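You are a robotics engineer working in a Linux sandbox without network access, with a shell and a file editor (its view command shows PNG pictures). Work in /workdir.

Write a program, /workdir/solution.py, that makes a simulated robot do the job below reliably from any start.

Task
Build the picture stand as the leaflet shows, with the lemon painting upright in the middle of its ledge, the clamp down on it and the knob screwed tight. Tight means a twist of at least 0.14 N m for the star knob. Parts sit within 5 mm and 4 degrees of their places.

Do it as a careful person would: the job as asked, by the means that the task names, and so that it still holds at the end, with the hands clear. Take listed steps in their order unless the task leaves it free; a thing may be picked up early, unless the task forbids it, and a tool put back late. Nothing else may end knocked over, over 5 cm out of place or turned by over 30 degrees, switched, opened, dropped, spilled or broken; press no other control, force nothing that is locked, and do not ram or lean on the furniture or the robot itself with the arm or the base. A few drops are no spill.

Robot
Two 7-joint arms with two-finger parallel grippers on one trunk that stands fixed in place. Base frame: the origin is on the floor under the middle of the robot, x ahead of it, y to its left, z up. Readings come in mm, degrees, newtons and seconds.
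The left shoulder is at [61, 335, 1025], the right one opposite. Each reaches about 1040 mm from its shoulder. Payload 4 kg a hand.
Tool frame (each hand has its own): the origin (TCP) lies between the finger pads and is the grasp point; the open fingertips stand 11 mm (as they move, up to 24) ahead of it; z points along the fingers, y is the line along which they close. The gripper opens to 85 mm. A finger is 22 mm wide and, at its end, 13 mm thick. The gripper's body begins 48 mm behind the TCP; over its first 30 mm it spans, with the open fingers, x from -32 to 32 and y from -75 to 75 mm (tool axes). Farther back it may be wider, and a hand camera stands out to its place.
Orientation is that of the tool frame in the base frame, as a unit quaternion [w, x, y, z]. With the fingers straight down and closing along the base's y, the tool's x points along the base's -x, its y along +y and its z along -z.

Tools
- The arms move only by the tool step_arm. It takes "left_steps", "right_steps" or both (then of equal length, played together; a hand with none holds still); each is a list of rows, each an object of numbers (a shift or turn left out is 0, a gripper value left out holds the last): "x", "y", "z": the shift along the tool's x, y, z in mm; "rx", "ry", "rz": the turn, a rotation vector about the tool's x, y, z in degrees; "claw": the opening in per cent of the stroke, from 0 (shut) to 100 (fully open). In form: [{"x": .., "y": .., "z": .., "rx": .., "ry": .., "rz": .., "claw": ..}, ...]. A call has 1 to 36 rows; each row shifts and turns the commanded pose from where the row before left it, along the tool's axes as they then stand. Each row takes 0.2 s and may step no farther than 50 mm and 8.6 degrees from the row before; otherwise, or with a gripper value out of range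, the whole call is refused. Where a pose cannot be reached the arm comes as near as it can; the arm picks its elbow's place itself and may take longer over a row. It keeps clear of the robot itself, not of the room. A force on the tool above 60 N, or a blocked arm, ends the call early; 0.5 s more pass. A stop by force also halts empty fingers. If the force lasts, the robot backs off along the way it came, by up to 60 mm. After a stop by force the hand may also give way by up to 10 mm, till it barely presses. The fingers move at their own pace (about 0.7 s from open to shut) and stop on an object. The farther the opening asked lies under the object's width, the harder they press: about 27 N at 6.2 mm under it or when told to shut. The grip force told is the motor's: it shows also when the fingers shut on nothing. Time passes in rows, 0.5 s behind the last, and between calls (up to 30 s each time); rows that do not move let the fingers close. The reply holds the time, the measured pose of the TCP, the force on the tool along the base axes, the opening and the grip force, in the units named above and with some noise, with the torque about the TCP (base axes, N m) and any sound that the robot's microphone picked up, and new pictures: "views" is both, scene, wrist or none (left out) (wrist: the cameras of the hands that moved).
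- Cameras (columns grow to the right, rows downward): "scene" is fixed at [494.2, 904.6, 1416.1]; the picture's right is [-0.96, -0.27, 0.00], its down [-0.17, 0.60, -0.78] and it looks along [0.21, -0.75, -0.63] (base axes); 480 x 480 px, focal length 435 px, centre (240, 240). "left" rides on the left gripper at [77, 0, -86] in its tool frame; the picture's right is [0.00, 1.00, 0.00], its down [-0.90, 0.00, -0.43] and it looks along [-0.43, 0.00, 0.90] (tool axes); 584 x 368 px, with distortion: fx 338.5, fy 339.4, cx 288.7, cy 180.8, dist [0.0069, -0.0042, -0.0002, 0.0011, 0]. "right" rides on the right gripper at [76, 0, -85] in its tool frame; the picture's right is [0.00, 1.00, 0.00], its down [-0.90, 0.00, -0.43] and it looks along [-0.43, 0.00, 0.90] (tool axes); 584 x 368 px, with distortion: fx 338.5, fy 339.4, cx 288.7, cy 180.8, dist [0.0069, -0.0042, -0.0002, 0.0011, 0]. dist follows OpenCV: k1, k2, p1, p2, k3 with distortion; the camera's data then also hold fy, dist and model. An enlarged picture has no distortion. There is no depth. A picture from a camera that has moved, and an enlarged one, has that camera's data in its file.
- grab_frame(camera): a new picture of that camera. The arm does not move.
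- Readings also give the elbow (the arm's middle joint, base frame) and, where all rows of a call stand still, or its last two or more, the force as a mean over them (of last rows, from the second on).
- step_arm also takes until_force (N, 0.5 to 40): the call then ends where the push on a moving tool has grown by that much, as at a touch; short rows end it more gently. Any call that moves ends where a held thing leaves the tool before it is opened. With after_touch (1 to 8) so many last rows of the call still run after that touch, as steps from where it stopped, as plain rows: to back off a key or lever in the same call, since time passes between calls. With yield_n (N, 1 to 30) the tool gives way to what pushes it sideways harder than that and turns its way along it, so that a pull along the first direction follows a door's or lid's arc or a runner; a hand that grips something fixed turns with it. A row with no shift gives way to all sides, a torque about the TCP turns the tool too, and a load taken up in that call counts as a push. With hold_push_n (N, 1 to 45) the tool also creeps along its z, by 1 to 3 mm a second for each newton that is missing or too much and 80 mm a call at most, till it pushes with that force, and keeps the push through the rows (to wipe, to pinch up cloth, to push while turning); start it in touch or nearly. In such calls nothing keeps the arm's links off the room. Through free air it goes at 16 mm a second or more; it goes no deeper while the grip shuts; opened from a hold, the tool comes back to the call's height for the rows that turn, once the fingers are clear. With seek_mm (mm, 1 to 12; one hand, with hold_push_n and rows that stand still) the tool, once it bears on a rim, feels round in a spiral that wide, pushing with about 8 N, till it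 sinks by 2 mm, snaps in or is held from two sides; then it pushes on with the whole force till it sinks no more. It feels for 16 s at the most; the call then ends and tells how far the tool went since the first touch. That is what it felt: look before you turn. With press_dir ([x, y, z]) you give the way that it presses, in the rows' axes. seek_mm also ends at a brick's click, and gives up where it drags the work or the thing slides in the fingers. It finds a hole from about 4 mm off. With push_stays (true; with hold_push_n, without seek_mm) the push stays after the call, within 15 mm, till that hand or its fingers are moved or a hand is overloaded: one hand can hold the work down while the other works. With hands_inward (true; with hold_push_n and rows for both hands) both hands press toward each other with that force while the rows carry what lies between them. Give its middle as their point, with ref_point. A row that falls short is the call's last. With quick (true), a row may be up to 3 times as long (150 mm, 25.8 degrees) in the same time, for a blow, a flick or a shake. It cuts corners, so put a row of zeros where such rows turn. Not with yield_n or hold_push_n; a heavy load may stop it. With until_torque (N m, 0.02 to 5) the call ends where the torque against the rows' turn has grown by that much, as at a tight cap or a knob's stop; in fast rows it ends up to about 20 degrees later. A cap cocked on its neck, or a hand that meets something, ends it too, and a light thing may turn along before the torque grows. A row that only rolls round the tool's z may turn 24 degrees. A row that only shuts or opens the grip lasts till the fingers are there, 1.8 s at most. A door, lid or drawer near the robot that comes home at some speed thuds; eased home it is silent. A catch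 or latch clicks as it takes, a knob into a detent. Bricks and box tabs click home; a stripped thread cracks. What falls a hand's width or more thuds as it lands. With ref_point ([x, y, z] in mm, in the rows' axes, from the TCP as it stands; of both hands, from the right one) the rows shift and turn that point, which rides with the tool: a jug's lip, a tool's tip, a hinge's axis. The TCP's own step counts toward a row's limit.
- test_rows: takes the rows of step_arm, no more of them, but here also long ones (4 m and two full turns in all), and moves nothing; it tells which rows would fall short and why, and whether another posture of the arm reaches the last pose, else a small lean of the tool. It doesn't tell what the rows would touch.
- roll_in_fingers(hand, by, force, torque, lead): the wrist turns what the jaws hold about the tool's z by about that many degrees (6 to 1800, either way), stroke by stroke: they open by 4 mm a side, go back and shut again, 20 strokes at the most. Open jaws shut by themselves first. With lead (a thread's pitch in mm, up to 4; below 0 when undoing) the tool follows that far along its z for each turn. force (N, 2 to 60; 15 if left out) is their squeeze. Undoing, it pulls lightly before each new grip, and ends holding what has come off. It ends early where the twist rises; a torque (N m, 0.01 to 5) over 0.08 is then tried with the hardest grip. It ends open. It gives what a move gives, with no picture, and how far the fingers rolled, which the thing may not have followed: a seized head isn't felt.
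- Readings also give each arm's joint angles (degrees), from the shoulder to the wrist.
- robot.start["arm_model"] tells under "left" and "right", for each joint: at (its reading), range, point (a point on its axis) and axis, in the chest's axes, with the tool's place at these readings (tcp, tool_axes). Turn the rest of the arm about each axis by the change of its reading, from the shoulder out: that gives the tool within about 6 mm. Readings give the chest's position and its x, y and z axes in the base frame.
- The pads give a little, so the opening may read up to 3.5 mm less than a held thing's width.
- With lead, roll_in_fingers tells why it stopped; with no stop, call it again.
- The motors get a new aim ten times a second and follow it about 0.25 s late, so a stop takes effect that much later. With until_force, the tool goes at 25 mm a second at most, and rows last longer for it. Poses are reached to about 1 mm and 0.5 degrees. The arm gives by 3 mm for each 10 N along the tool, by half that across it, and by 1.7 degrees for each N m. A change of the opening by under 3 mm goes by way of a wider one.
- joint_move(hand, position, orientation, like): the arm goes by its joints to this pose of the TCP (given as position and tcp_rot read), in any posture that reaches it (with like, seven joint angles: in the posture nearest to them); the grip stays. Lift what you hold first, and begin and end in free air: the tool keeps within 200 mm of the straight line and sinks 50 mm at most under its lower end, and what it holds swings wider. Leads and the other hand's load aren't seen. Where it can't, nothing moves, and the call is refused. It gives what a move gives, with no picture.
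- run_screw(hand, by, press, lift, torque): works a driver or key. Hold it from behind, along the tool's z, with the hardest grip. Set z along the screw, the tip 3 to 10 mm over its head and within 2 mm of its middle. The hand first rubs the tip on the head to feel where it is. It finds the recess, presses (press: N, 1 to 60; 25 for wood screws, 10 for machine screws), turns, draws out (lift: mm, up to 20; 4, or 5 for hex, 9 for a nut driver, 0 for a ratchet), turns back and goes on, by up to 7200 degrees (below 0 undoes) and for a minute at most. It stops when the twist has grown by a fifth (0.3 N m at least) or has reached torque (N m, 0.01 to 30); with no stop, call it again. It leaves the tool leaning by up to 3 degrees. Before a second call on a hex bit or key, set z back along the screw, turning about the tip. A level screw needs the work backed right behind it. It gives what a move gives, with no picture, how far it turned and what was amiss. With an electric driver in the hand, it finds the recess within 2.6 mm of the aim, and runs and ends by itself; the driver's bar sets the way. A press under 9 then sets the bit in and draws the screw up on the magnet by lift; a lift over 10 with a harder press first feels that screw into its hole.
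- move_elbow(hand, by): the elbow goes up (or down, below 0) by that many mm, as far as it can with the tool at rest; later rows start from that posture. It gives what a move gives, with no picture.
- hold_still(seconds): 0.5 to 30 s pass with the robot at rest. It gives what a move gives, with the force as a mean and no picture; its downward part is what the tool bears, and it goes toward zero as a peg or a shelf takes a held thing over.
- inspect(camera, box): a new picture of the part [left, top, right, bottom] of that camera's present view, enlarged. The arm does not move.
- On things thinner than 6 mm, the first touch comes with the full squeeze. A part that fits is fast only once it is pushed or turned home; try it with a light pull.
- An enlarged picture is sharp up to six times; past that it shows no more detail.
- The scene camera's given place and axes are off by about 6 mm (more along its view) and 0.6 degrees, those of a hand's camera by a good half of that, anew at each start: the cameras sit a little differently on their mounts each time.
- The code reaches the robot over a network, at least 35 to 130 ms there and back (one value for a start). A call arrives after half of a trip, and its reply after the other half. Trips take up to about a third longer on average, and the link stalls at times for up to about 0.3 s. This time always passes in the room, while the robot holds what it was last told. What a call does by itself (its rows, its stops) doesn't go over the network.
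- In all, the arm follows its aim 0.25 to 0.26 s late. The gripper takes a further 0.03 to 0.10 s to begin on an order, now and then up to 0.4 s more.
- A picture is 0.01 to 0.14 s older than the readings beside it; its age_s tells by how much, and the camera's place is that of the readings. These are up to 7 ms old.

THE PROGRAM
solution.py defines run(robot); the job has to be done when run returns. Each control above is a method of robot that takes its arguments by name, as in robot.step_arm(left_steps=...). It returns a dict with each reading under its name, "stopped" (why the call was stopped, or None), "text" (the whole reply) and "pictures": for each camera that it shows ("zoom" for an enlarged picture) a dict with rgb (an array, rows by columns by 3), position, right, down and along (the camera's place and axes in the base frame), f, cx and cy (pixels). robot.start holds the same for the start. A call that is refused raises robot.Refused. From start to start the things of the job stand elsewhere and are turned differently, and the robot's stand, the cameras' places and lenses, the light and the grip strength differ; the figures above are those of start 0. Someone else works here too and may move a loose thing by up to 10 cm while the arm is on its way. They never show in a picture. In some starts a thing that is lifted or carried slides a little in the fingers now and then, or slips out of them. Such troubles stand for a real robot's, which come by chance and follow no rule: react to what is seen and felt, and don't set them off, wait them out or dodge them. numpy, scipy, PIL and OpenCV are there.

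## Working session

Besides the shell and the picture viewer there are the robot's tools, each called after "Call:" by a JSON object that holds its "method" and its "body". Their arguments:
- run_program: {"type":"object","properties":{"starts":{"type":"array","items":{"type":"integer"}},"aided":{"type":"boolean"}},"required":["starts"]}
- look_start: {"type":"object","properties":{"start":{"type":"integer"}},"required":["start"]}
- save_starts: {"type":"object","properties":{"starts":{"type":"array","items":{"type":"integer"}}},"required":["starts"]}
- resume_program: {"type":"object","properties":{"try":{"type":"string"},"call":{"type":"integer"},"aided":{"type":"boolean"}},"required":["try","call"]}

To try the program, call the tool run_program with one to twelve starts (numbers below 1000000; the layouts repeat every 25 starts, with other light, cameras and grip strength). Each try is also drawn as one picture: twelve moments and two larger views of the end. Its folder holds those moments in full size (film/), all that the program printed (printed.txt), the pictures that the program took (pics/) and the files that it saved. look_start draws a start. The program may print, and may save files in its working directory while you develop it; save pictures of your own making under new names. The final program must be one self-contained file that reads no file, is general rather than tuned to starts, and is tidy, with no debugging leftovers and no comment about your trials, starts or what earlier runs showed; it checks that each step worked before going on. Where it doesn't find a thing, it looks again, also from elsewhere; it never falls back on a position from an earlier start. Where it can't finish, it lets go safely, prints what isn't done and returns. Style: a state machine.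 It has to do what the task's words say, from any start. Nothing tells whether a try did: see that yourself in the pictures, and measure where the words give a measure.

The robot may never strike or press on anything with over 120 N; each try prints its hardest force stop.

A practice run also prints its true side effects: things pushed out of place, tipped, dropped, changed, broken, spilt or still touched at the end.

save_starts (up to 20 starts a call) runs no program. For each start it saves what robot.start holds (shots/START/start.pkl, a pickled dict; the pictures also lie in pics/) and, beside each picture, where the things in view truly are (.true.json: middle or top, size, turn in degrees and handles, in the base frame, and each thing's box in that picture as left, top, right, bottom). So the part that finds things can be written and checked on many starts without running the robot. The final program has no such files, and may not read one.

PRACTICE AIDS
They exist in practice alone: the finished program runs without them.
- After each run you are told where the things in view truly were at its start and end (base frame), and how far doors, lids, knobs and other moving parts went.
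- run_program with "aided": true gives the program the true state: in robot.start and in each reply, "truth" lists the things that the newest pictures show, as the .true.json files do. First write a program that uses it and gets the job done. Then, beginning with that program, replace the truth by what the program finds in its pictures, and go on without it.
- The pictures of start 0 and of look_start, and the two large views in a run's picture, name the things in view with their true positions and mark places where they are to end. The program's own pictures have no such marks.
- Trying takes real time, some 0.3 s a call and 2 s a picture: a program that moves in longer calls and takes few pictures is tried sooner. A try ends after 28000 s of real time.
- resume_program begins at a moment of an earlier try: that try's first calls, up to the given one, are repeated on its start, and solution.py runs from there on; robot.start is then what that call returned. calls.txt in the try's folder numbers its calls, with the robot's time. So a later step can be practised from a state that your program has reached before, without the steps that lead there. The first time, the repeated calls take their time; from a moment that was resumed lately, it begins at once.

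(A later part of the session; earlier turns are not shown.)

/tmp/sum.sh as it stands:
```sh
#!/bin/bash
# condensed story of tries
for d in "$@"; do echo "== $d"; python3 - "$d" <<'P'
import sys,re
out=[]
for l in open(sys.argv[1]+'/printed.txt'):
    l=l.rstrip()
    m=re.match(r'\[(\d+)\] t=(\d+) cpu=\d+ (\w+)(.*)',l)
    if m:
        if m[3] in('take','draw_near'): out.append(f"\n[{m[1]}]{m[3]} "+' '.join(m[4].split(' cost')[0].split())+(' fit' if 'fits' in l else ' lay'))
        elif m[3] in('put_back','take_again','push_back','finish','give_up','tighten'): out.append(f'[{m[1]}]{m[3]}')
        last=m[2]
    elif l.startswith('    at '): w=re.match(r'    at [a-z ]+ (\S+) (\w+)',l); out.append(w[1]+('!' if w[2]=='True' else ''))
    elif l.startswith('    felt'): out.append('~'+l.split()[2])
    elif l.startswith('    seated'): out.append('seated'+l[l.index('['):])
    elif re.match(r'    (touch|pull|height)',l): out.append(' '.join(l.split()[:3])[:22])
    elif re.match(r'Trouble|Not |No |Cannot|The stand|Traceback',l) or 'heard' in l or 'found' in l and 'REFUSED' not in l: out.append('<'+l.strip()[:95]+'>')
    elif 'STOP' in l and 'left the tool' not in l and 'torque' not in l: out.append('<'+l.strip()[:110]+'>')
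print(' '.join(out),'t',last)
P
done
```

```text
truly, at the start (base frame, mm): stand base middle [727.0, 139.0, 766.0], turned -175.0 degrees; long mast middle [719.0, 322.0, 747.0], turned -95.0 degrees; side post middle [662.0, 383.0, 748.0], turned -92.0 degrees; side post middle [735.0, 471.0, 748.0], turned -122.0 degrees; canvas ledge middle [572.0, -116.0, 758.0], turned -90.0 degrees; top rail middle [808.0, 595.0, 749.0], turned 6.0 degrees; lemon painting middle [840.0, -158.0, 826.0], turned -123.0 degrees; canvas clamp middle [675.0, -67.0, 769.0], turned 164.0 degrees; star knob middle [727.0, -292.0, 761.0], turned 158.0 degrees; knob block middle [695.0, -195.0, 749.0], turned -90.0 degrees; painting rest middle [840.0, -158.0, 751.0], turned -123.0 degrees
truly, at the end (base frame, mm): stand base middle [629.0, 143.0, 766.0], turned -91.0 degrees; long mast middle [634.0, 144.0, 900.0], turned -91.0 degrees; side post middle [623.0, 234.0, 847.0], turned -91.0 degrees; canvas ledge middle [598.0, 145.0, 806.0], turned -91.0 degrees; top rail middle [640.0, 144.0, 926.0], turned -91.0 degrees; lemon painting middle [606.0, 144.0, 881.0], turned -91.0 degrees; canvas clamp middle [638.0, 145.0, 980.0], turned -93.0 degrees; star knob middle [627.0, 145.0, 996.0], turned 106.0 degrees
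 False [-0.6  0.2 -1.1]
    at clamp 4.9 False [-1.2  0.3  0. ]
    at clamp 0.2 False [-1.5  0.1  4.5]
    [466] base 0.88 [0.3 0.6 0.1]; painting 260 0.79 0.71 [ 1.  0.1 -0.1 -1.4 -0.  0.1]; HELD clamp 1024 0.62 0.55 d[-0.5 0.1 -0. -0.1 -0. -0.2] at[-0.1 4.1 -0.3 -1. -0.2 -0. ]
    [472] base 0.91 [ 0.6 -0.5 -0.1]; clamp 991 0.62 0.58 [-0.1 3.5 -0.3 -1. -0.3 -0.2]
    seated clamp [3.5 1.1]
[472] t=886 cpu=206 choose_move
[472] t=886 cpu=207 take knob right cost 32 w 27 grasp [ 0. -0. 54.] [-0.  0. -1.] fits
    [476] confirm knob 206 0.61 0.58 [ 1.   0.7 -0.  -0.  -0.   0.6]
    [478] confirm knob 222 0.57 0.54 [ 0.1 -0.  -0.  -0.  -0.   0.5]
    [480] confirm knob 239 0.47 0.43 [-0.3  0.4 -0.  -0.  -0.  -0.5]
[483] t=914 cpu=208 carry
    [486] base 0.87 [ 1.8 -0.4 0.1]; clamp 441 0.76 0.72 [ 0.2 3.2 -0.5 -1.2 -0.1 -0.1]
[492] t=932 cpu=210 start_thread
    [496] base 0.88 [-1.2 0.6 0. ]; clamp 1206 0.74 0.70 [-0.2 3.3 -0.3 -1.1 -0. -0.1]; HELD knob 609 0.55 0.45 d[-0.9 0.1 -0.7 0. -0.3 -0.2] at[ 0.9 -0.2 33. -0.5 -0.3 60. ]
    [502] base 0.88 [0. 0. 0.]; clamp 1236 0.72 0.68 [-0.4 3.4 -0.3 -1.1 0.1 -0.1]; HELD knob 494 0.56 0.52 d[ 0.6 -0.  0.6 0. -0.7 -0.1] at[-0.5 1.1 3.5 -1.2 0.1 85.7]
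    [506] base 0.87 [-0.2 -0. -0. ]; clamp 1214 0.71 0.68 [-0.4 3.4 -0.3 -1.  0.1 -0. ]; HELD knob 491 0.57 0.55 d[-0.1 0.  0.  0.1 0. -0.1] at[ 0.2 0.5 -1.4 -1.1 1. 85.5]
    touch False -3.9 [ 0.1 -0.7  0.2]
    turned -7.5 [-2.5  2.1  2.1]
    [515] base 0.85 [-0.5 -0.5 0. ]; clamp 1225 0.69 0.61 [-0.8 1.2 0.8 -1.7 0.3 0.1]; HELD knob 465 0.61 0.51 d[ 0.2 0. -0.1 0.1 0.5 -0. ] at[ -1.1  1.7 -7.3 -0.8  1.6 124.6]
    pull False -5.0 [ 0.2 -0.8 -2.1]
[516] t=997 cpu=242 tighten
    [519] base 0.87 [ 0.3 0.5 -0. ]; knob 568 0.62 0.57 [-1.  0.3 -8.5 -1.6 -0.2 5.4]
    [525] base 0.84 [-0.6 0.3 0. ]; knob 536 0.64 0.60 [ -2.4  0.1 -10.9 -1.8 -0.1  6.8]
    height -7.52 None
    [531] base 0.85 [-0. -0.2 -0. ]; knob 511 0.68 0.62 [ -2.3 -0.1 -13.6 -1.8 -0.1  6.2]
    height -10.09 None
   [533 roll_in_fingers] STOP the twist at the wrist rose to the torque asked for
    [537] base 0.86 [ 0.4 -0.1 -0. ]; knob 570 0.62 0.57 [ -1.  -0.2 -13.7 -1.4 -0.2 25.5]
    height -10.12 the twist at the wrist rose to the torque asked for
[538] t=1182 cpu=250 choose_move
[538] t=1182 cpu=250 finish
    [544] base 0.73 [ 0.4 -0.  0.1]; right post 224 0.20 0.20 [-0.1 -0.2 -0. -0.9 -0.4 -0.2]; knob 454 0.56 0.55 [ -1.6 -0.2 -14.2 -1.4 -0.3 25.5]
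The stand is built and the knob is tight

start 84: the program ran to its end; ended at 1201 s after 520 calls; force stops 0; side effects: none; picture: runs/032_start84/film.png
truly, at the start (base frame, mm): stand base middle [732.0, 110.0, 766.0], turned 9.0 degrees; long mast middle [731.0, 273.0, 747.0], turned -89.0 degrees; side post middle [674.0, 339.0, 748.0], turned -104.0 degrees; side post middle [662.0, 412.0, 748.0], turned -92.0 degrees; canvas ledge middle [598.0, -170.0, 758.0], turned 93.0 degrees; top rail middle [720.0, 538.0, 749.0], turned -48.0 degrees; lemon painting middle [883.0, -190.0, 826.0], turned -59.0 degrees; canvas clamp middle [779.0, -335.0, 769.0], turned 171.0 degrees; star knob middle [722.0, -127.0, 761.0], turned -115.0 degrees; knob block middle [745.0, -245.0, 749.0], turned -90.0 degrees
truly, at the end (base frame, mm): stand base middle [647.0, 101.0, 766.0], turned -87.0 degrees; long mast middle [651.0, 99.0, 900.0], turned -87.0 degrees; side post middle [643.0, 9.0, 847.0], turned -87.0 degrees; side post middle [634.0, 189.0, 847.0], turned -87.0 degrees; canvas ledge middle [616.0, 99.0, 806.0], turned -87.0 degrees; top rail middle [657.0, 99.0, 926.0], turned -87.0 degrees; lemon painting middle [624.0, 98.0, 881.0], turned -87.0 degrees; canvas clamp middle [656.0, 98.0, 980.0], turned -87.0 degrees; star knob middle [644.0, 97.0, 996.0], turned 122.0 degrees
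.  -1.1  2.3]
    [436] base 0.76 [ 1.2 0.4 -0.2]; left post 31 0.36 0.31 [-0. -0.2 0. -1.1 -0.  0. ]; painting 24 0.92 0.92 [ 0. -0.4 -0. -1.8 0.  0. ]; HELD clamp 736 0.73 0.71 d[ 0.1 -0. -0.1 -0.1 -0.1 -0. ] at[-0.6 1.6 -0.4 -1.1 -0.3 0.1]
    [442] base 0.81 [-0.4 -0.3 0.1]; clamp 859 0.68 0.65 [-0.5 2.4 -0.5 -1.5 -0.1 -0. ]
    seated clamp [2.5 1.5]
[442] t=876 cpu=232 choose_move
[442] t=876 cpu=232 take knob right cost 44 w 27 grasp [-0.  0. 54.] [ 0.  0. -1.] fits
    [446] confirm knob 206 0.66 0.61 [-0.   0.2 -0.   0.  -0.  -1.1]
    [448] confirm knob 219 0.69 0.67 [-0.2 -0.4 -0.  -0.   0.  -0.1]
    [450] confirm knob 234 0.54 0.5 [ 0.4  0.  -0.   0.   0.  -0. ]
[454] t=903 cpu=233 carry
    [457] base 0.74 [ 0.2 -0.7 -0.2]; clamp 520 0.59 0.56 [-0.7 2.9 -0.1 -1.3 -0.1 -0.1]
[462] t=917 cpu=236 start_thread
    [466] base 0.72 [-0.3 0.4 0.1]; clamp 1316 0.62 0.54 [-0.7 2.8 -0.2 -1.3 -0.1 0.1]; HELD knob 530 0.55 0.50 d[-1.1 -0.1 -0.2 0.1 1. -0.1] at[ 0.1  0.2 32.1 -0.4 -1. -60.1]
    [473] base 0.81 [0.2 0.1 0.1]; clamp 1417 0.63 0.54 [-0.5 2.9 -0.4 -1.2 -0.1 0. ]; HELD knob 467 0.53 0.39 d[ 0.8 0.  0. -0.2 -0.1 -0.1] at[-0.3 0.7 4.5 -1.4 0.4 36. ]
    [477] base 0.85 [-0.2 0.  0. ]; clamp 1425 0.62 0.54 [-0.4 2.9 -0.3 -1.2 -0.1 0. ]; HELD knob 477 0.51 0.44 d[-0.1 0.  0.2 -0.2 -0.2 -0. ] at[-0.6 -0.2 -1.6 -1.5 0.7 36. ]
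    touch False -3.8 [ 1.3 -0.7 -0.6]
    turned -8.3 [-2.3 -0.5  0.8]
    [486] base 0.59 [ 0.3 -0.6 -0.1]; ledge 33 0.29 0.16 [0.1 0.2 0. 0. 0. 0.1]; clamp 1329 0.59 0.52 [-0.  2.5 -0.3 -0.9 -0.1 -0. ]; HELD knob 486 0.57 0.36 d[ 0.7 0. -0.4 -0. -1.1 -0. ] at[-0.6 0.1 -8. -1.3 1.5 75.8]
    pull False -4.9 [0.6 1.  2. ]
[487] t=994 cpu=274 tighten
    [490] base 0.70 [0.2 0.5 0. ]; knob 618 0.64 0.62 [ 0.2 0.1 -8.9 -1.5 -0.1 15.9]
    [496] base 0.60 [0.9 0.2 0.2]; knob 609 0.64 0.61 [ 1.4  0.3 -10.9 -0.9  0.4 29.3]
    height -7.44 None
    [502] base 0.11 [ 0.9 0.1 -0.2]; knob 588 0.62 0.61 [ 1.2  0.1 -12.7 -1.4  0.3 32.3]
    height -9.41 None
   [504 roll_in_fingers] STOP the twist at the wrist rose to the torque asked for
    [508] base 0.04 [ 1.5 0.1 -0. ]; knob 548 0.62 0.55 [ 1.1  0. -13.5 -1.9  0.9 37.3]
    height -10.17 the twist at the wrist rose to the torque asked for
[509] t=1180 cpu=282 choose_move
[509] t=1180 cpu=282 finish
    [515] base 0.69 [-2.3 -0.1 0.1]; right post 141 0.16 0.16 [-0.1 -0.2 -0. -0.9 -0.3 0.1]; knob 452 0.61 0.54 [ 3.3 -0.4 -14.2 -1.9  1.  37.3]
The stand is built and the knob is tight

start 86: the program ran to its end; ended at 1801 s after 804 calls; force stops 0; side effects: lemon painting on the floor; picture: runs/032_start86/film.png
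truly, at the start (base frame, mm): stand base middle [649.0, -91.0, 766.0], turned -92.0 degrees; long mast middle [664.0, 111.0, 747.0], turned -99.0 degrees; side post middle [729.0, 207.0, 748.0], turned -87.0 degrees; side post middle [672.0, 287.0, 748.0], turned -65.0 degrees; canvas ledge middle [573.0, -370.0, 758.0], turned 111.0 degrees; top rail middle [700.0, 379.0, 749.0], turned -2.0 degrees; lemon painting middle [841.0, -236.0, 826.0], turned -82.0 degrees; canvas clamp middle [813.0, -441.0, 769.0], turned -46.0 degrees; star knob middle [688.0, -313.0, 761.0], turned 151.0 degrees; knob block middle [695.0, -395.0, 749.0], turned -90.0 degrees
truly, at the end (base frame, mm): stand base middle [641.0, -94.0, 766.0], turned -95.0 degrees; long mast middle [795.0, -113.0, 769.0], turned -91.0 degrees; side post middle [625.0, -183.0, 847.0], turned -95.0 degrees; side post middle [641.0, -4.0, 847.0], turned -95.0 degrees; canvas ledge middle [611.0, -89.0, 806.0], turned -95.0 degrees; top rail middle [597.0, -85.0, 820.0], turned -95.0 degrees; lemon painting middle [352.0, -100.0, 8.0], turned -83.0 degrees; canvas clamp middle [683.0, -110.0, 802.0], turned -91.0 degrees; star knob middle [689.0, -313.0, 761.0], turned 151.0 degrees
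1466 cpu=442 search
    base [0.51, 0.42, 0.32]
    tumbled base []
    [718] found base [641. -95. 766.] up [-0.  0.  1.]
[718] t=1488 cpu=474 choose_way
[718] t=1488 cpu=474 carry
    [722] base 0.61 [ 0.2 -0.1 -0.1]; mast 147 0.14 0.02 [-0. -0.3 0. -1.2 0. -0. ]; rail 140 0.15 0.04 [ 0.  3.  0. -0.5 0. -0.2]; painting 187 0.21 0.15 [-0.3 -0.2 -0. -2. -0.  0.5]; clamp 453 0.05 0.03 [ 0.1 3.5 0.1 -1.2 0. -0. ]
Trouble: the base is not where it was
[722] t=1524 cpu=475 recover
[723] t=1526 cpu=475 search
    base [0.49, 0.4, 0.32, 0.27]
    tumbled base []
    [735] found base [641. -95. 766.] up [-0.  0.  1.]
[735] t=1548 cpu=507 choose_way
[735] t=1548 cpu=507 carry
    [739] base 0.62 [-0.3 -0.5 -0. ]; mast 147 0.13 0.02 [-0. -0.3 0. -1.3 0. -0. ]; rail 112 0.04 0.01 [ 0.  2.5 0. -0.4 0. -0. ]; painting 193 0.22 0.17 [-0.1 -0.2 -0. -2.  0.  0.5]; clamp 453 0.05 0.03 [ 0.3 3.3 0.1 -1.2 0. -0. ]
Trouble: the base is not where it was
[739] t=1585 cpu=508 recover
[740] t=1587 cpu=508 search
    base [0.41, 0.48, 0.31]
    tumbled base []
    [752] found base [641. -95. 766.] up [-0.  0.  1.]
[752] t=1609 cpu=540 choose_way
[752] t=1609 cpu=540 carry
    [756] base 0.60 [ 0.1 -0. -0.1]; mast 147 0.13 0.02 [-0. -0.3 0. -1.2 0. -0. ]; rail 131 0.15 0.04 [ 0.  3.  0. -0.5 0. -0.2]; painting 187 0.21 0.17 [ 0.3 -0.2 0. -2.  0.  0.4]; clamp 453 0.04 0.03 [ 0.  3.7 0. -1.2 0. -0.1]
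Trouble: the base is not where it was
[756] t=1645 cpu=542 recover
[757] t=1648 cpu=542 search
    base [0.49, 0.4, 0.3]
    tumbled base []
    [770] found base [641. -95. 766.] up [-0.  0.  1.]
[770] t=1672 cpu=574 choose_way
[770] t=1672 cpu=574 carry
    [774] base 0.61 [ 0.2 -0. -0.1]; mast 135 0.14 0.02 [-0. -0.3 0. -1.2 0. -0. ]; rail 140 0.15 0.04 [ 0.  2.9 0. -0.5 0. -0.2]; painting 190 0.21 0.18 [-0.2 -0.2 -0. -2. -0.  0.5]; clamp 453 0.06 0.04 [ 0.3 3.5 0.2 -1.2 0. -0. ]
Trouble: the base is not where it was
[774] t=1708 cpu=575 recover
[775] t=1710 cpu=575 search
    base [0.49, 0.41, 0.34, 0.31, 0.29]
    tumbled base []
    [787] found base [641. -95. 766.] up [-0.  0.  1.]
[787] t=1732 cpu=607 choose_way
[787] t=1732 cpu=607 carry
    [791] base 0.61 [ 0. -0.1 -0.1]; mast 144 0.14 0.02 [-0. -0.3 0. -1.2 0. -0. ]; rail 146 0.17 0.05 [ 0.  3.  0. -0.5 0. -0.2]; painting 187 0.21 0.16 [-0.3 -0.3 -0. -2.  0.  0.6]; clamp 453 0.05 0.04 [ 0.  3.8 0.1 -1.2 0. -0.1]
Trouble: the base is not where it was
[791] t=1768 cpu=608 give_up
Not done: fitting the knob, tightening the knob
```

```bash
cd /workdir; /tmp/sum.sh runs/032_start86 runs/032_start42 | cut -c1-520 | head -60
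```

```text
== runs/032_start86

[33]take mast left fit <Trouble: the mast is no longer where it was> <[50] found mast [628. 167. 747.] up [-0. -1.  0.]> 
[50]take mast left fit 21.2 3.9 0.4 seated[2.6 0.9] 
[96]take right post left fit 25.2! ~11.9 4.1 0.3 seated[0.5 0.3] 
[146]take left post left fit 20.6 2.9 0.4 seated[3.5 1.5] 
[195]take ledge right lay 
[225]take ledge right fit 242.7 3.4 0.2! seated[0.7 0.2] 
[272]take rail left fit 106.9 27.9 25.9 11.8 3.4 0.3 seated[2.6 0.4] 
[330]draw_near painting right lay 
[353]take painting right fit 3.3 0.2! seated[1.7 2.2] 
[391]take clamp right fit 68.5 3.2 0.4 <Trouble: the fingers caught on something when leaving the clamp> 
[433]take clamp right fit <Trouble: the base is not where it was> <[470] heard thud> <[500] found base [642. -94. 766.] up [ 0. -0.  1.]> <Trouble: the base is not where it was> <[532] found base [642. -95. 766.] up [-0. -0.  1.]> <[539] found block [ 695. -394.  750.] up [ 0.  0. -1.]> 86.1! ~85.9 ~85.7 ~85.7 ~85.4 ~84.6 <Trouble: the clamp has slid in the fingers> 86.2! ~85.5 ~85.2 ~85.0 ~84.7 ~84.3 86.1! ~84.8 ~84.6 ~84.5 ~84.0 ~83.6 <Trouble: the clamp has slid in the fingers> 69.2 5.0 -2.5 <Trouble: the base i
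[666]take knob right fit <Trouble: the base is not where it was> <[701] found base [641. -95. 766.] up [-0.  0.  1.]> <Trouble: the base is not where it was> <[718] found base [641. -95. 766.] up [-0.  0.  1.]> <Trouble: the base is not where it was> <[735] found base [641. -95. 766.] up [-0.  0.  1.]> <Trouble: the base is not where it was> <[752] found base [641. -95. 766.] up [-0.  0.  1.]> <Trouble: the base is not where it was> <[770] found base [641. -95. 766.] up [-0.  0.  1.]> <Trouble: the base is not wher
== runs/032_start42

[32]take base right lay <Trouble: the base did not come up> <[55] found base [684.  -0. 766.] up [0. 0. 1.]> 
[55]take base right lay 
[84]take mast left fit 19.4 4.7 0.8! seated[2.1 1. ] 
[130]take right post left fit 20.3 4.2 0.4! seated[0.8 0.3] 
[178]take left post left fit 25.1! ~16.9 4.0 -0.3 seated[3.8 1.8] 
[227]take ledge left lay 
[261]take ledge left fit 242.7 4.8 -0.1 seated[0.7 0.3] 
[309]take rail left fit 106.4 28.4 26.2 9.7 4.4 0.4 seated[2.6 0.4] 
[362]draw_near painting right lay 
[388]take painting right fit 3.7 -0.1 <Trouble: cannot make out how the painting sits in the fingers> [427]put_back <[445] found painting [ 837. -322.  826.] up [-0.  0.  1.]> 
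[445]take painting right fit 2.8 0.5 seated[2.9 1.4] 
[483]take clamp left fit <Trouble: the clamp has slid in the fingers> 68.9 2.9 0.2 seated[2.8 1.5] 
[536]take knob right fit <Trouble: the knob is no longer where it was> <[586] found knob [ 674. -492.  761.] up [ 0. -0. -1.]> 
[586]take knob right lay 
[615]take knob left lay 
[649]take knob left lay 
[680]take knob left lay 
[715]take knob left lay 
[746]take knob left lay 
[776]take knob left lay 
[806]take knob left lay <No way to go on with the knob> <[853] found knob [615. 300. 761.] up [ 0.  0. -1.]> <No way to go on with the knob> [853]give_up <Not done: fitting the knob, tightening the knob> t 2070
```

View /workdir/runs/032_start86/film.png

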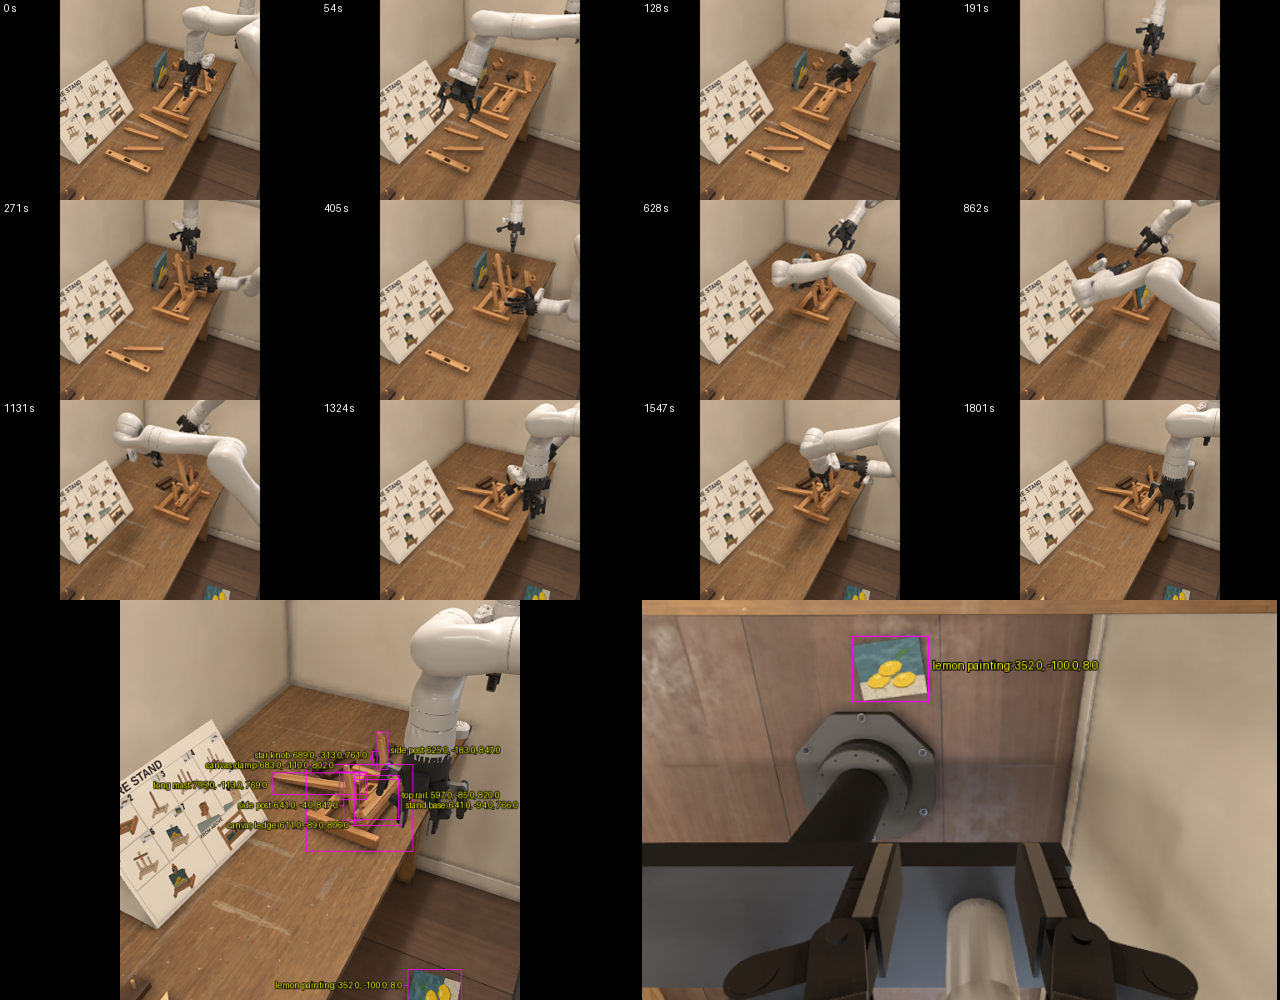

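```bash
cd /workdir; grep -n "" runs/032_start86/printed.txt | awk -F: '$1>=0' | grep -A32 "^[0-9]*:\[391\].*take" | cut -c1-260; sed -n 425,436p runs/032_start86/calls.txt | cut -c1-250; cat dev/e_arm.py
```

```text
152:[391] t=749 cpu=215 take clamp right cost 89 w 50 grasp [  0. -26.  16.] [0.  1.  0.3] fits
153:    [395] confirm clamp 447 0.58 0.58 [ 1.1  0.   0.2 -0.  -1.3 -0. ]
154:    [397] confirm clamp 418 0.64 0.64 [ 0.   0.   0.2 -0.  -0.2 -0. ]
155:    [399] confirm clamp 342 0.79 0.77 [-0.3  0.  -0.1  0.   0.5 -0. ]
156:[402] t=766 cpu=216 carry
157:    [406] base 0.77 [ 0.1 -0.7 -0.3]; painting 487 0.85 0.84 [ 1.2 1.3 -0.1 -1.3 0. -0.1]
158:   [406 joint_move] REFUSED it found no way there; nothing moved
159:[413] t=792 cpu=218 insert
160:    [417] base 0.77 [-0.4 0.6 0. ]; painting 517 0.84 0.80 [ 1.3 1.3 0. -1.3 -0. -0. ]; HELD clamp 880 0.69 0.62 d[-0.5 -0.1 0.8 0.1 0.1 -0. ] at[ 0.5  1. 121.6 -0.3  0.2 -0. ]
161:    [421] base 0.76 [-0. -0.1 -0. ]; painting 578 0.85 0.84 [ 1.3 1.3 -0. -1.3 -0.  0. ]; HELD clamp 872 0.72 0.71 d[ 0. -0.1 -0.  0.1 -0.3 0. ] at[ 0.2 4.3 97.3 -0.8 0. -0.1]
162:    at clamp 68.5 False [-0.4  0.2 -0.2]
163:    at clamp 3.2 False [-0.9  0.3 -0.1]
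164:    at clamp 0.4 False [-0.6  0.1  4.6]
165:    [429] base 0.75 [-0. -0.1 0. ]; right post 63 0.37 0.37 [-0. -0.3 0. -0.9 -0. -0. ]; painting 476 0.88 0.87 [ 1.1 1.1 -0.2 -1.3 0. -0.1]; HELD clamp 953 0.62 0.58 d[ 0.5 -0.1 -0.3 0.2 0.1 -0. ] at[ 1.  3.4 -0.1 -0.9 0.1 -0.3]
166:Trouble: the fingers caught on something when leaving the clamp
167:[431] t=821 cpu=223 recover
168:[433] t=825 cpu=223 search
169:[433] t=825 cpu=223 choose_move
170:[433] t=825 cpu=224 take clamp right cost 7 w 50 grasp [ 0. -5. 32.] [ 0.   0.7 -0.7] fits
171:    [439] confirm clamp 379 0.77 0.71 [-0.6  0.1  0.  -0.  -0.1  0.6]
172:    [441] confirm clamp 382 0.76 0.7 [ 0.3  0.   0.   0.   0.1 -0.2]
173:    [443] confirm clamp 334 0.75 0.72 [-0.3 -0.1 -0.  -0.  -0.   0. ]
174:[446] t=855 cpu=225 carry
175:    [449] base 0.91 [-0.4 -0.6 0.3]; mast 298 0.18 0.09 [-0. -0.4 0. -1.6 0.1 -0.1]; rail 350 0.29 0.27 [ 0.4 2.1 0.2 -0.2 0.  0.5]; painting 369 0.21 0.14 [-2.2 -1.1 -0. -1.8 -0.  0.5]
176:[451] t=865 cpu=227 insert
177:    [455] base 0.13 [-2.9 3. -1.7]; mast 559 0.16 0.09 [-0. -0.1 0. -0.5 0.2 -0. ]; rail 304 0.29 0.08 [ 0.  3. -0.1 -0.5 -0.  0. ]; painting 355 0.37 0.27 [-2.3 -1.5 -0. -1.1 -0.1 -0.6]; HELD clamp 888 0.71 0.70 d[-0.5 -0.  0.7 -0.  3.5 0.2] at[ 2.9 -4.5 
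178:Trouble: the base is not where it was
179:[455] t=866 cpu=228 recover
180:[456] t=869 cpu=228 search
181:    [469] confirm knob 252 0.55 0.52 [ 0.2 -0.1 -0.  -0.  -0.   1.5]
182:    [469] confirm block 176 0.25 0.12 [ 0.2 -3.7  0.  -0.  -0.  -4.8]
183:    base [0.29, 0.26]
184:    block []
425 814.5 s step_arm
426 815.9 s hold_still
427 815.9 s grab_frame
428 816.0 s grab_frame
429 816.1 s inspect
430 818.6 s step_arm
431 820.8 s step_arm
432 822.3 s hold_still
433 825.1 s step_arm
434 831.0 s joint_move
435 834.4 s joint_move
436 839.1 s joint_move
# --------------------------------------------------------------- the robot

CAMERA_MOUNT = frame((76.8, 0.0, -85.3), np.array([[0.0, -0.9026, -0.4305],
                                                   [1.0, 0.0, 0.0],
                                                   [0.0, -0.4305, 0.9026]]) / (1.0, 1.0000086, 1.0000086))
LENS = np.array([338.5, 289.0, 181.0])
PICTURE_SIZE = np.array([584.0, 368.0])


class Trouble(Exception):
    """A step did not go as planned."""


class Refusal(Trouble):
    """The robot refused a call."""


class Moved(Trouble):
    """The thing that the work is done on has to be found anew."""

    def __init__(self, part):
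        super().__init__(part)
        self.part = part

    def __str__(self):
        return f"the {self.part.name} is not where it was"


class BadHold(Trouble):
    """The part has to be taken anew."""


class Arm:
    """One arm: its readings, its commanded pose and its camera."""

    def __init__(self, rig, name):
        self.rig, self.name = rig, name
        start = rig.robot.start
        self.kin = Kinematics(start["arm_model"][name], np.array(start["chest position"]))
        self.mount = CAMERA_MOUNT.copy()
        self.table_colour = None
        self.aim = self.pose
        self.load = None
        self.way_out = []
        self.moving = False

    def reading(self, key):
        return self.rig.readings[f"{self.name}_{key}"]

    @property
    def pose(self):
        w, x, y, z = self.reading("tcp_rot")
        return frame(self.reading("position"), Rotation.from_quat([x, y, z, w]).as_matrix())

    @property
    def joints(self):
        return np.array(self.reading("joint angles"), float)

    @property
    def roll(self):
        """The last joint's angle, counted the way that drives a screw in."""
        return self.joints[6] * self.kin.sign[6] * self.kin.tool[2, 2]

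    @property
    def opening(self):
        return float(self.reading("finger_gap"))

    @property
    def force(self):
        return np.array(self.reading("ft_force"), float)

    def boxes(self, with_load=True):
        groups = [limb_boxes(self.kin, self.kin.forward(self.joints)[1]).item(0),
                  hand_boxes(self.opening).at(self.pose)]
        if self.load and with_load:
            groups.append(self.load.shape.boxes.at(self.pose @ self.load.hold))
        return Boxes.join(groups)

    def step(self, rows, **options):
        """Plays rows; returns why they were cut short, or None."""
        stopped = self.rig.call("step_arm", **{f"{self.name}_steps": rows}, **options)
        self.moving = bool(stopped) or any(set(row) - {"claw"} for row in rows[-2:])
        for row in rows:
            v = [row.get(k, 0.0) for k in ("x", "y", "z", "rx", "ry", "rz")]
            self.aim = self.aim @ frame(v[:3], rot(v[3:]))
        if stopped:
            self.aim = self.pose
        elif "hold_push_n" in options:
            self.take_up(self.aim[:3, :3] @ options.get("press_dir", EZ))
        return stopped

    def take_up(self, direction):
        """Counts further moves, along that direction, from where the tool has got to."""
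        self.aim = moved(self.aim, direction * (direction @ (self.pose - self.aim)[:3, 3]))

    def rows_to(self, goals, pace):
        rows, last = [], self.aim
        for goal in goals:
            distance, angle = difference(last, goal)
            n = int(max(1, np.ceil(distance / pace), np.ceil(angle / min(6.0, 1.0 + pace / 3.0))))
            poses = [between(last, goal, k / n) for k in range(n + 1)]
            for a, b in zip(poses, poses[1:]):
                d = inv(a) @ b
                values = np.r_[d[:3, 3], rotvec(d[:3, :3])]
                rows.append(dict(zip(("x", "y", "z", "rx", "ry", "rz"), map(float, values))))
            last = goal
        return rows

    def line(self, *goals, pace=20.0, rest=0, **options):
        """Straight moves through the goals at pace mm a row, then rest rows at a standstill."""
        rows = self.rows_to(goals, pace) + [{}] * rest
        for i in range(0, len(rows), 36):
            stopped = self.step(rows[i:i + 36], **options)
            if stopped:
                return stopped
        return None

    def settle(self, goal):
        """Moves to the goal in free air, and makes up for a sag that exceeds the joints' coarseness."""
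        for _ in range(3):
            if self.line(goal, rest=2):
                raise Trouble(f"the {self.name} hand met something")
            if close_to(self.pose, goal, 1.6, 0.6):
                break
            self.aim = between(self.aim, self.pose, 0.7)

    def wait(self, seconds=0.5):
        self.rig.call("hold_still", seconds=seconds)

    def steady(self):
        if self.moving:
            self.wait(0.8)
            self.moving = False

    def grip(self, opening):
        self.step([{"claw": float(np.clip(opening / 0.85, 0.0, 100.0))}])

    def swing(self, q, halvings=3):
        """Goes by the joints to the posture q, in shorter legs if refused; tells whether it got there."""
        T = self.kin.forward(q)[0][0]
        x, y, z, w = Rotation.from_matrix(T[:3, :3]).as_quat()
        try:
            stopped = self.rig.call("joint_move", hand=self.name, position=T[:3, 3].tolist(),
                                    orientation=[w, x, y, z], like=q.tolist())
        except Refusal:
            return halvings > 0 and all(self.swing(leg, halvings - 1) for leg in ((self.joints + q) / 2, q))
        self.aim, self.moving = self.pose if stopped else T, True
        if stopped:
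            raise Trouble(f"the {self.name} arm was stopped on its way: {stopped}")
        points = self.kin.forward(np.array([self.joints, q]))[1]
        return np.linalg.norm(points[0] - points[1], axis=1).max() < 90.0 and np.abs(self.joints - q).max() < 90.0


class Rig:
    """The robot and its latest readings."""

    def __init__(self, robot):
        self.robot = robot
        self.readings = dict(robot.start)
        self.arms = {name: Arm(self, name) for name in HANDS}

    def call(self, method, **arguments):
        try:
            reply = getattr(self.robot, method)(**arguments)
        except self.robot.Refused as refusal:
            raise Refusal(f"{method} was refused: {refusal}") from None
        self.readings.update(reply)
        return reply["stopped"]

    def other(self, arm):
        return self.arms["left" if arm.name == "right" else "right"]
```

```bash
cd /workdir; grep -A14 "^\[388\].*take" runs/032_start42/printed.txt | cut -c1-300; grep -A12 "cannot make out" -B6 runs/032_start42/printed.txt | cut -c1-300; grep -A34 "^\[536\].*take" runs/032_start42/printed.txt | cut -c1-200; grep "take knob" runs/032_start42/printed.txt | cut -c1-200
```

```text
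[388] t=851 cpu=279 take painting right cost 53 w 17 grasp [ 55.   0. 170.] [-0.5  0.  -0.9] fits
    [393] confirm painting 324 0.96 0.94 [-0.2 -0.1  0.   0.   0.   0. ]
    [395] confirm painting 326 0.91 0.91 [-0.2  0.  -0.   0.   0.   0. ]
    [397] confirm painting 276 0.86 0.86 [ 0.   0.2 -0.   0.1 -0.  -0. ]
[401] t=876 cpu=279 carry
    [406] base 0.81 [-0.2 0.4 -0.1]; rail 184 0.69 0.68 [ 0.  2.5 0.4 -0.5 -0. -0. ]
[409] t=894 cpu=282 insert
    [413] base 0.74 [-0. -0.2 0. ]; rail 443 0.69 0.47 [ 0.4 2.8 -0.1 -0.3 -0.  0.1]; HELD painting 863 0.92 0.90 d[-0.9 -0.  0.1 0.3 0.  0.1] at[ 1.7 -31.3 39.4 -0.3 -0.1  0.1]
    [418] base 0.67 [ 0.2 0.1 -0. ]; rail 337 0.58 0.54 [ 0.5 2.7 0.1 -0.5 0.  0.1]; HELD painting 920 0.89 0.87 d[-0.  0.1 0. -0.1 0.  0.1] at[ 0.5 -3.4 31.1 0.1 -0.1 0.1]
    at painting 3.7 False [ 0.2  0.3 -1.6]
    at painting -0.1 False [0.9 0.3 2.2]
    [425] base 0.76 [-0.1 -0. -0. ]; rail 261 0.58 0.56 [ 0.7 2.7 0. -0.6 0.  0.1]; HELD painting 670 0.75 0.03 d[-1.6 0.  1.9 -0.  0.1 -0.2] at[-0.4 0.8 -2.3 0.2 0.  0.3]
Trouble: cannot make out how the painting sits in the fingers
[425] t=913 cpu=287 recover
[427] t=920 cpu=287 put_back
[409] t=894 cpu=282 insert
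    [413] base 0.74 [-0. -0.2 0. ]; rail 443 0.69 0.47 [ 0.4 2.8 -0.1 -0.3 -0.  0.1]; HELD painting 863 0.92 0.90 d[-0.9 -0.  0.1 0.3 0.  0.1] at[ 1.7 -31.3 39.4 -0.3 -0.1  0.1]
    [418] base 0.67 [ 0.2 0.1 -0. ]; rail 337 0.58 0.54 [ 0.5 2.7 0.1 -0.5 0.  0.1]; HELD painting 920 0.89 0.87 d[-0.  0.1 0. -0.1 0.  0.1] at[ 0.5 -3.4 31.1 0.1 -0.1 0.1]
    at painting 3.7 False [ 0.2  0.3 -1.6]
    at painting -0.1 False [0.9 0.3 2.2]
    [425] base 0.76 [-0.1 -0. -0. ]; rail 261 0.58 0.56 [ 0.7 2.7 0. -0.6 0.  0.1]; HELD painting 670 0.75 0.03 d[-1.6 0.  1.9 -0.  0.1 -0.2] at[-0.4 0.8 -2.3 0.2 0.  0.3]
Trouble: cannot make out how the painting sits in the fingers
[425] t=913 cpu=287 recover
[427] t=920 cpu=287 put_back
[435] t=941 cpu=288 search
    [445] confirm base 557 0.75 0.69 [ 0.1 -0.1  0.  -0.   0.   0. ]
    [445] confirm clamp 1093 0.69 0.65 [-0.1  0.  -0.4 -0.  -0.   0. ]
    [445] confirm knob 501 0.58 0.57 [ 0.2  0.1 -0.  -0.   0.  -0.7]
    [445] confirm block 225 0.53 0.36 [-0.8 -0.5  0.  -0.  -0.  -0.7]
    painting [0.56, 0.33, 0.38]
    tumbled painting [0.89, 0.89, 0.89, 0.89, 0.89, 0.89, 0.89, 0.89, 0.89, 0.89, 0.89, 0.89]
    [445] found painting [ 837. -322.  826.] up [-0.  0.  1.]
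[445] t=958 cpu=316 choose_move
[445] t=958 cpu=317 take painting right cost 55 w 17 grasp [ 70.   0. 170.] [-0.5  0.  -0.9] fits
[536] t=1130 cpu=340 take knob right cost 30 w 27 grasp [-0. -0. 54.] [ 0.  0. -1.] fits
    [539] confirm knob 206 0.7 0.66 [ 0.  -0.2 -0.  -0.  -0.  -0.8]
    [541] confirm knob 223 0.03 0.02 [ 0.8 -1.4 -0.   0.  -0.  -0. ]
Trouble: the knob is no longer where it was
[541] t=1144 cpu=341 recover
[543] t=1148 cpu=341 search
    [553] confirm base 171 0.81 0.77 [ 0.1 -0.2  0.   0.  -0.  -0.1]
    [553] confirm block 681 0.61 0.51 [ 0.7 -0.2  0.   0.  -0.   0.3]
    knob [0.23, 0.26, 0.19, 0.15, 0.22]
    [586] confirm base 5376 0.68 0.6 [-0.4  0.7 -0.   0.   0.   0. ]
    [586] confirm block 1029 0.55 0.46 [ 0.1  0.7  0.  -0.  -0.  -0.1]
    knob [0.53, 0.49, 0.44, 0.29, 0.32]
    [586] found knob [ 674. -492.  761.] up [ 0. -0. -1.]
[586] t=1233 cpu=348 choose_move
[586] t=1233 cpu=401 take knob right cost 135 w 27 grasp [ 0.  0. 14.] [0. 0. 1.] [ 586. -260.]
    [589] confirm knob 208 0.59 0.58 [-0.1  0.6  0.  -0.   0.  -1.8]
    [591] confirm knob 208 0.69 0.68 [ 0.  -0.5  0.   0.  -0.   0.4]
    [593] confirm knob 211 0.56 0.53 [ 0.2 -0.2  0.   0.  -0.   1.2]
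[597] t=1287 cpu=401 carry
[602] t=1297 cpu=403 set_down
    [615] confirm knob 419 0.58 0.49 [-1.1  0.1  0.   0.   0.  -0.2]
[615] t=1319 cpu=409 search
[615] t=1319 cpu=409 choose_move
[615] t=1319 cpu=467 take knob left cost 157 w 14 grasp [-0. -9.  1.] [0.  0.5 0.9] [616. 300.]
    [620] confirm knob 136 0.58 0.54 [-0.2  0.4 -0.   0.   0.  -0. ]
    [622] confirm knob 140 0.68 0.67 [-0.3  0.2 -0.   0.   0.  -0.2]
    [624] confirm knob 124 0.59 0.56 [ 0.1  0.   0.  -0.  -0.   0.2]
[627] t=1373 cpu=467 carry
[636] t=1411 cpu=477 set_down
    [649] confirm knob 305 0.49 0.42 [ 0.1  0.   0.   0.  -0.   0.5]
[649] t=1428 cpu=478 search
[649] t=1428 cpu=478 choose_move
[649] t=1428 cpu=531 take knob left cost 162 w 14 grasp [-0. -9.  1.] [0.  0.5 0.9] [ 586. -260.]
    [653] confirm knob 217 0.65 0.65 [-0.  -1.   0.   0.  -0.   1.7]
    [655] confirm knob 218 0.57 0.54 [-0.  -0.1  0.   0.  -0.  -1. ]
[536] t=1130 cpu=340 take knob right cost 30 w 27 grasp [-0. -0. 54.] [ 0.  0. -1.] fits
[586] t=1233 cpu=401 take knob right cost 135 w 27 grasp [ 0.  0. 14.] [0. 0. 1.] [ 586. -260.]
[615] t=1319 cpu=467 take knob left cost 157 w 14 grasp [-0. -9.  1.] [0.  0.5 0.9] [616. 300.]
[649] t=1428 cpu=531 take knob left cost 162 w 14 grasp [-0. -9.  1.] [0.  0.5 0.9] [ 586. -260.]
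[680] t=1519 cpu=588 take knob left cost 154 w 14 grasp [-0. -9.  1.] [0.  0.5 0.9] [616. 300.]
[715] t=1633 cpu=660 take knob left cost 162 w 14 grasp [-0. -9.  1.] [0.  0.5 0.9] [ 586. -260.]
[746] t=1722 cpu=724 take knob left cost 154 w 14 grasp [-0. -9.  1.] [0.  0.5 0.9] [616. 300.]
[776] t=1828 cpu=800 take knob left cost 162 w 14 grasp [-0. -9.  1.] [0.  0.5 0.9] [ 586. -260.]
[806] t=1908 cpu=857 take knob left cost 154 w 14 grasp [-0. -9.  1.] [0.  0.5 0.9] [616. 300.]
```

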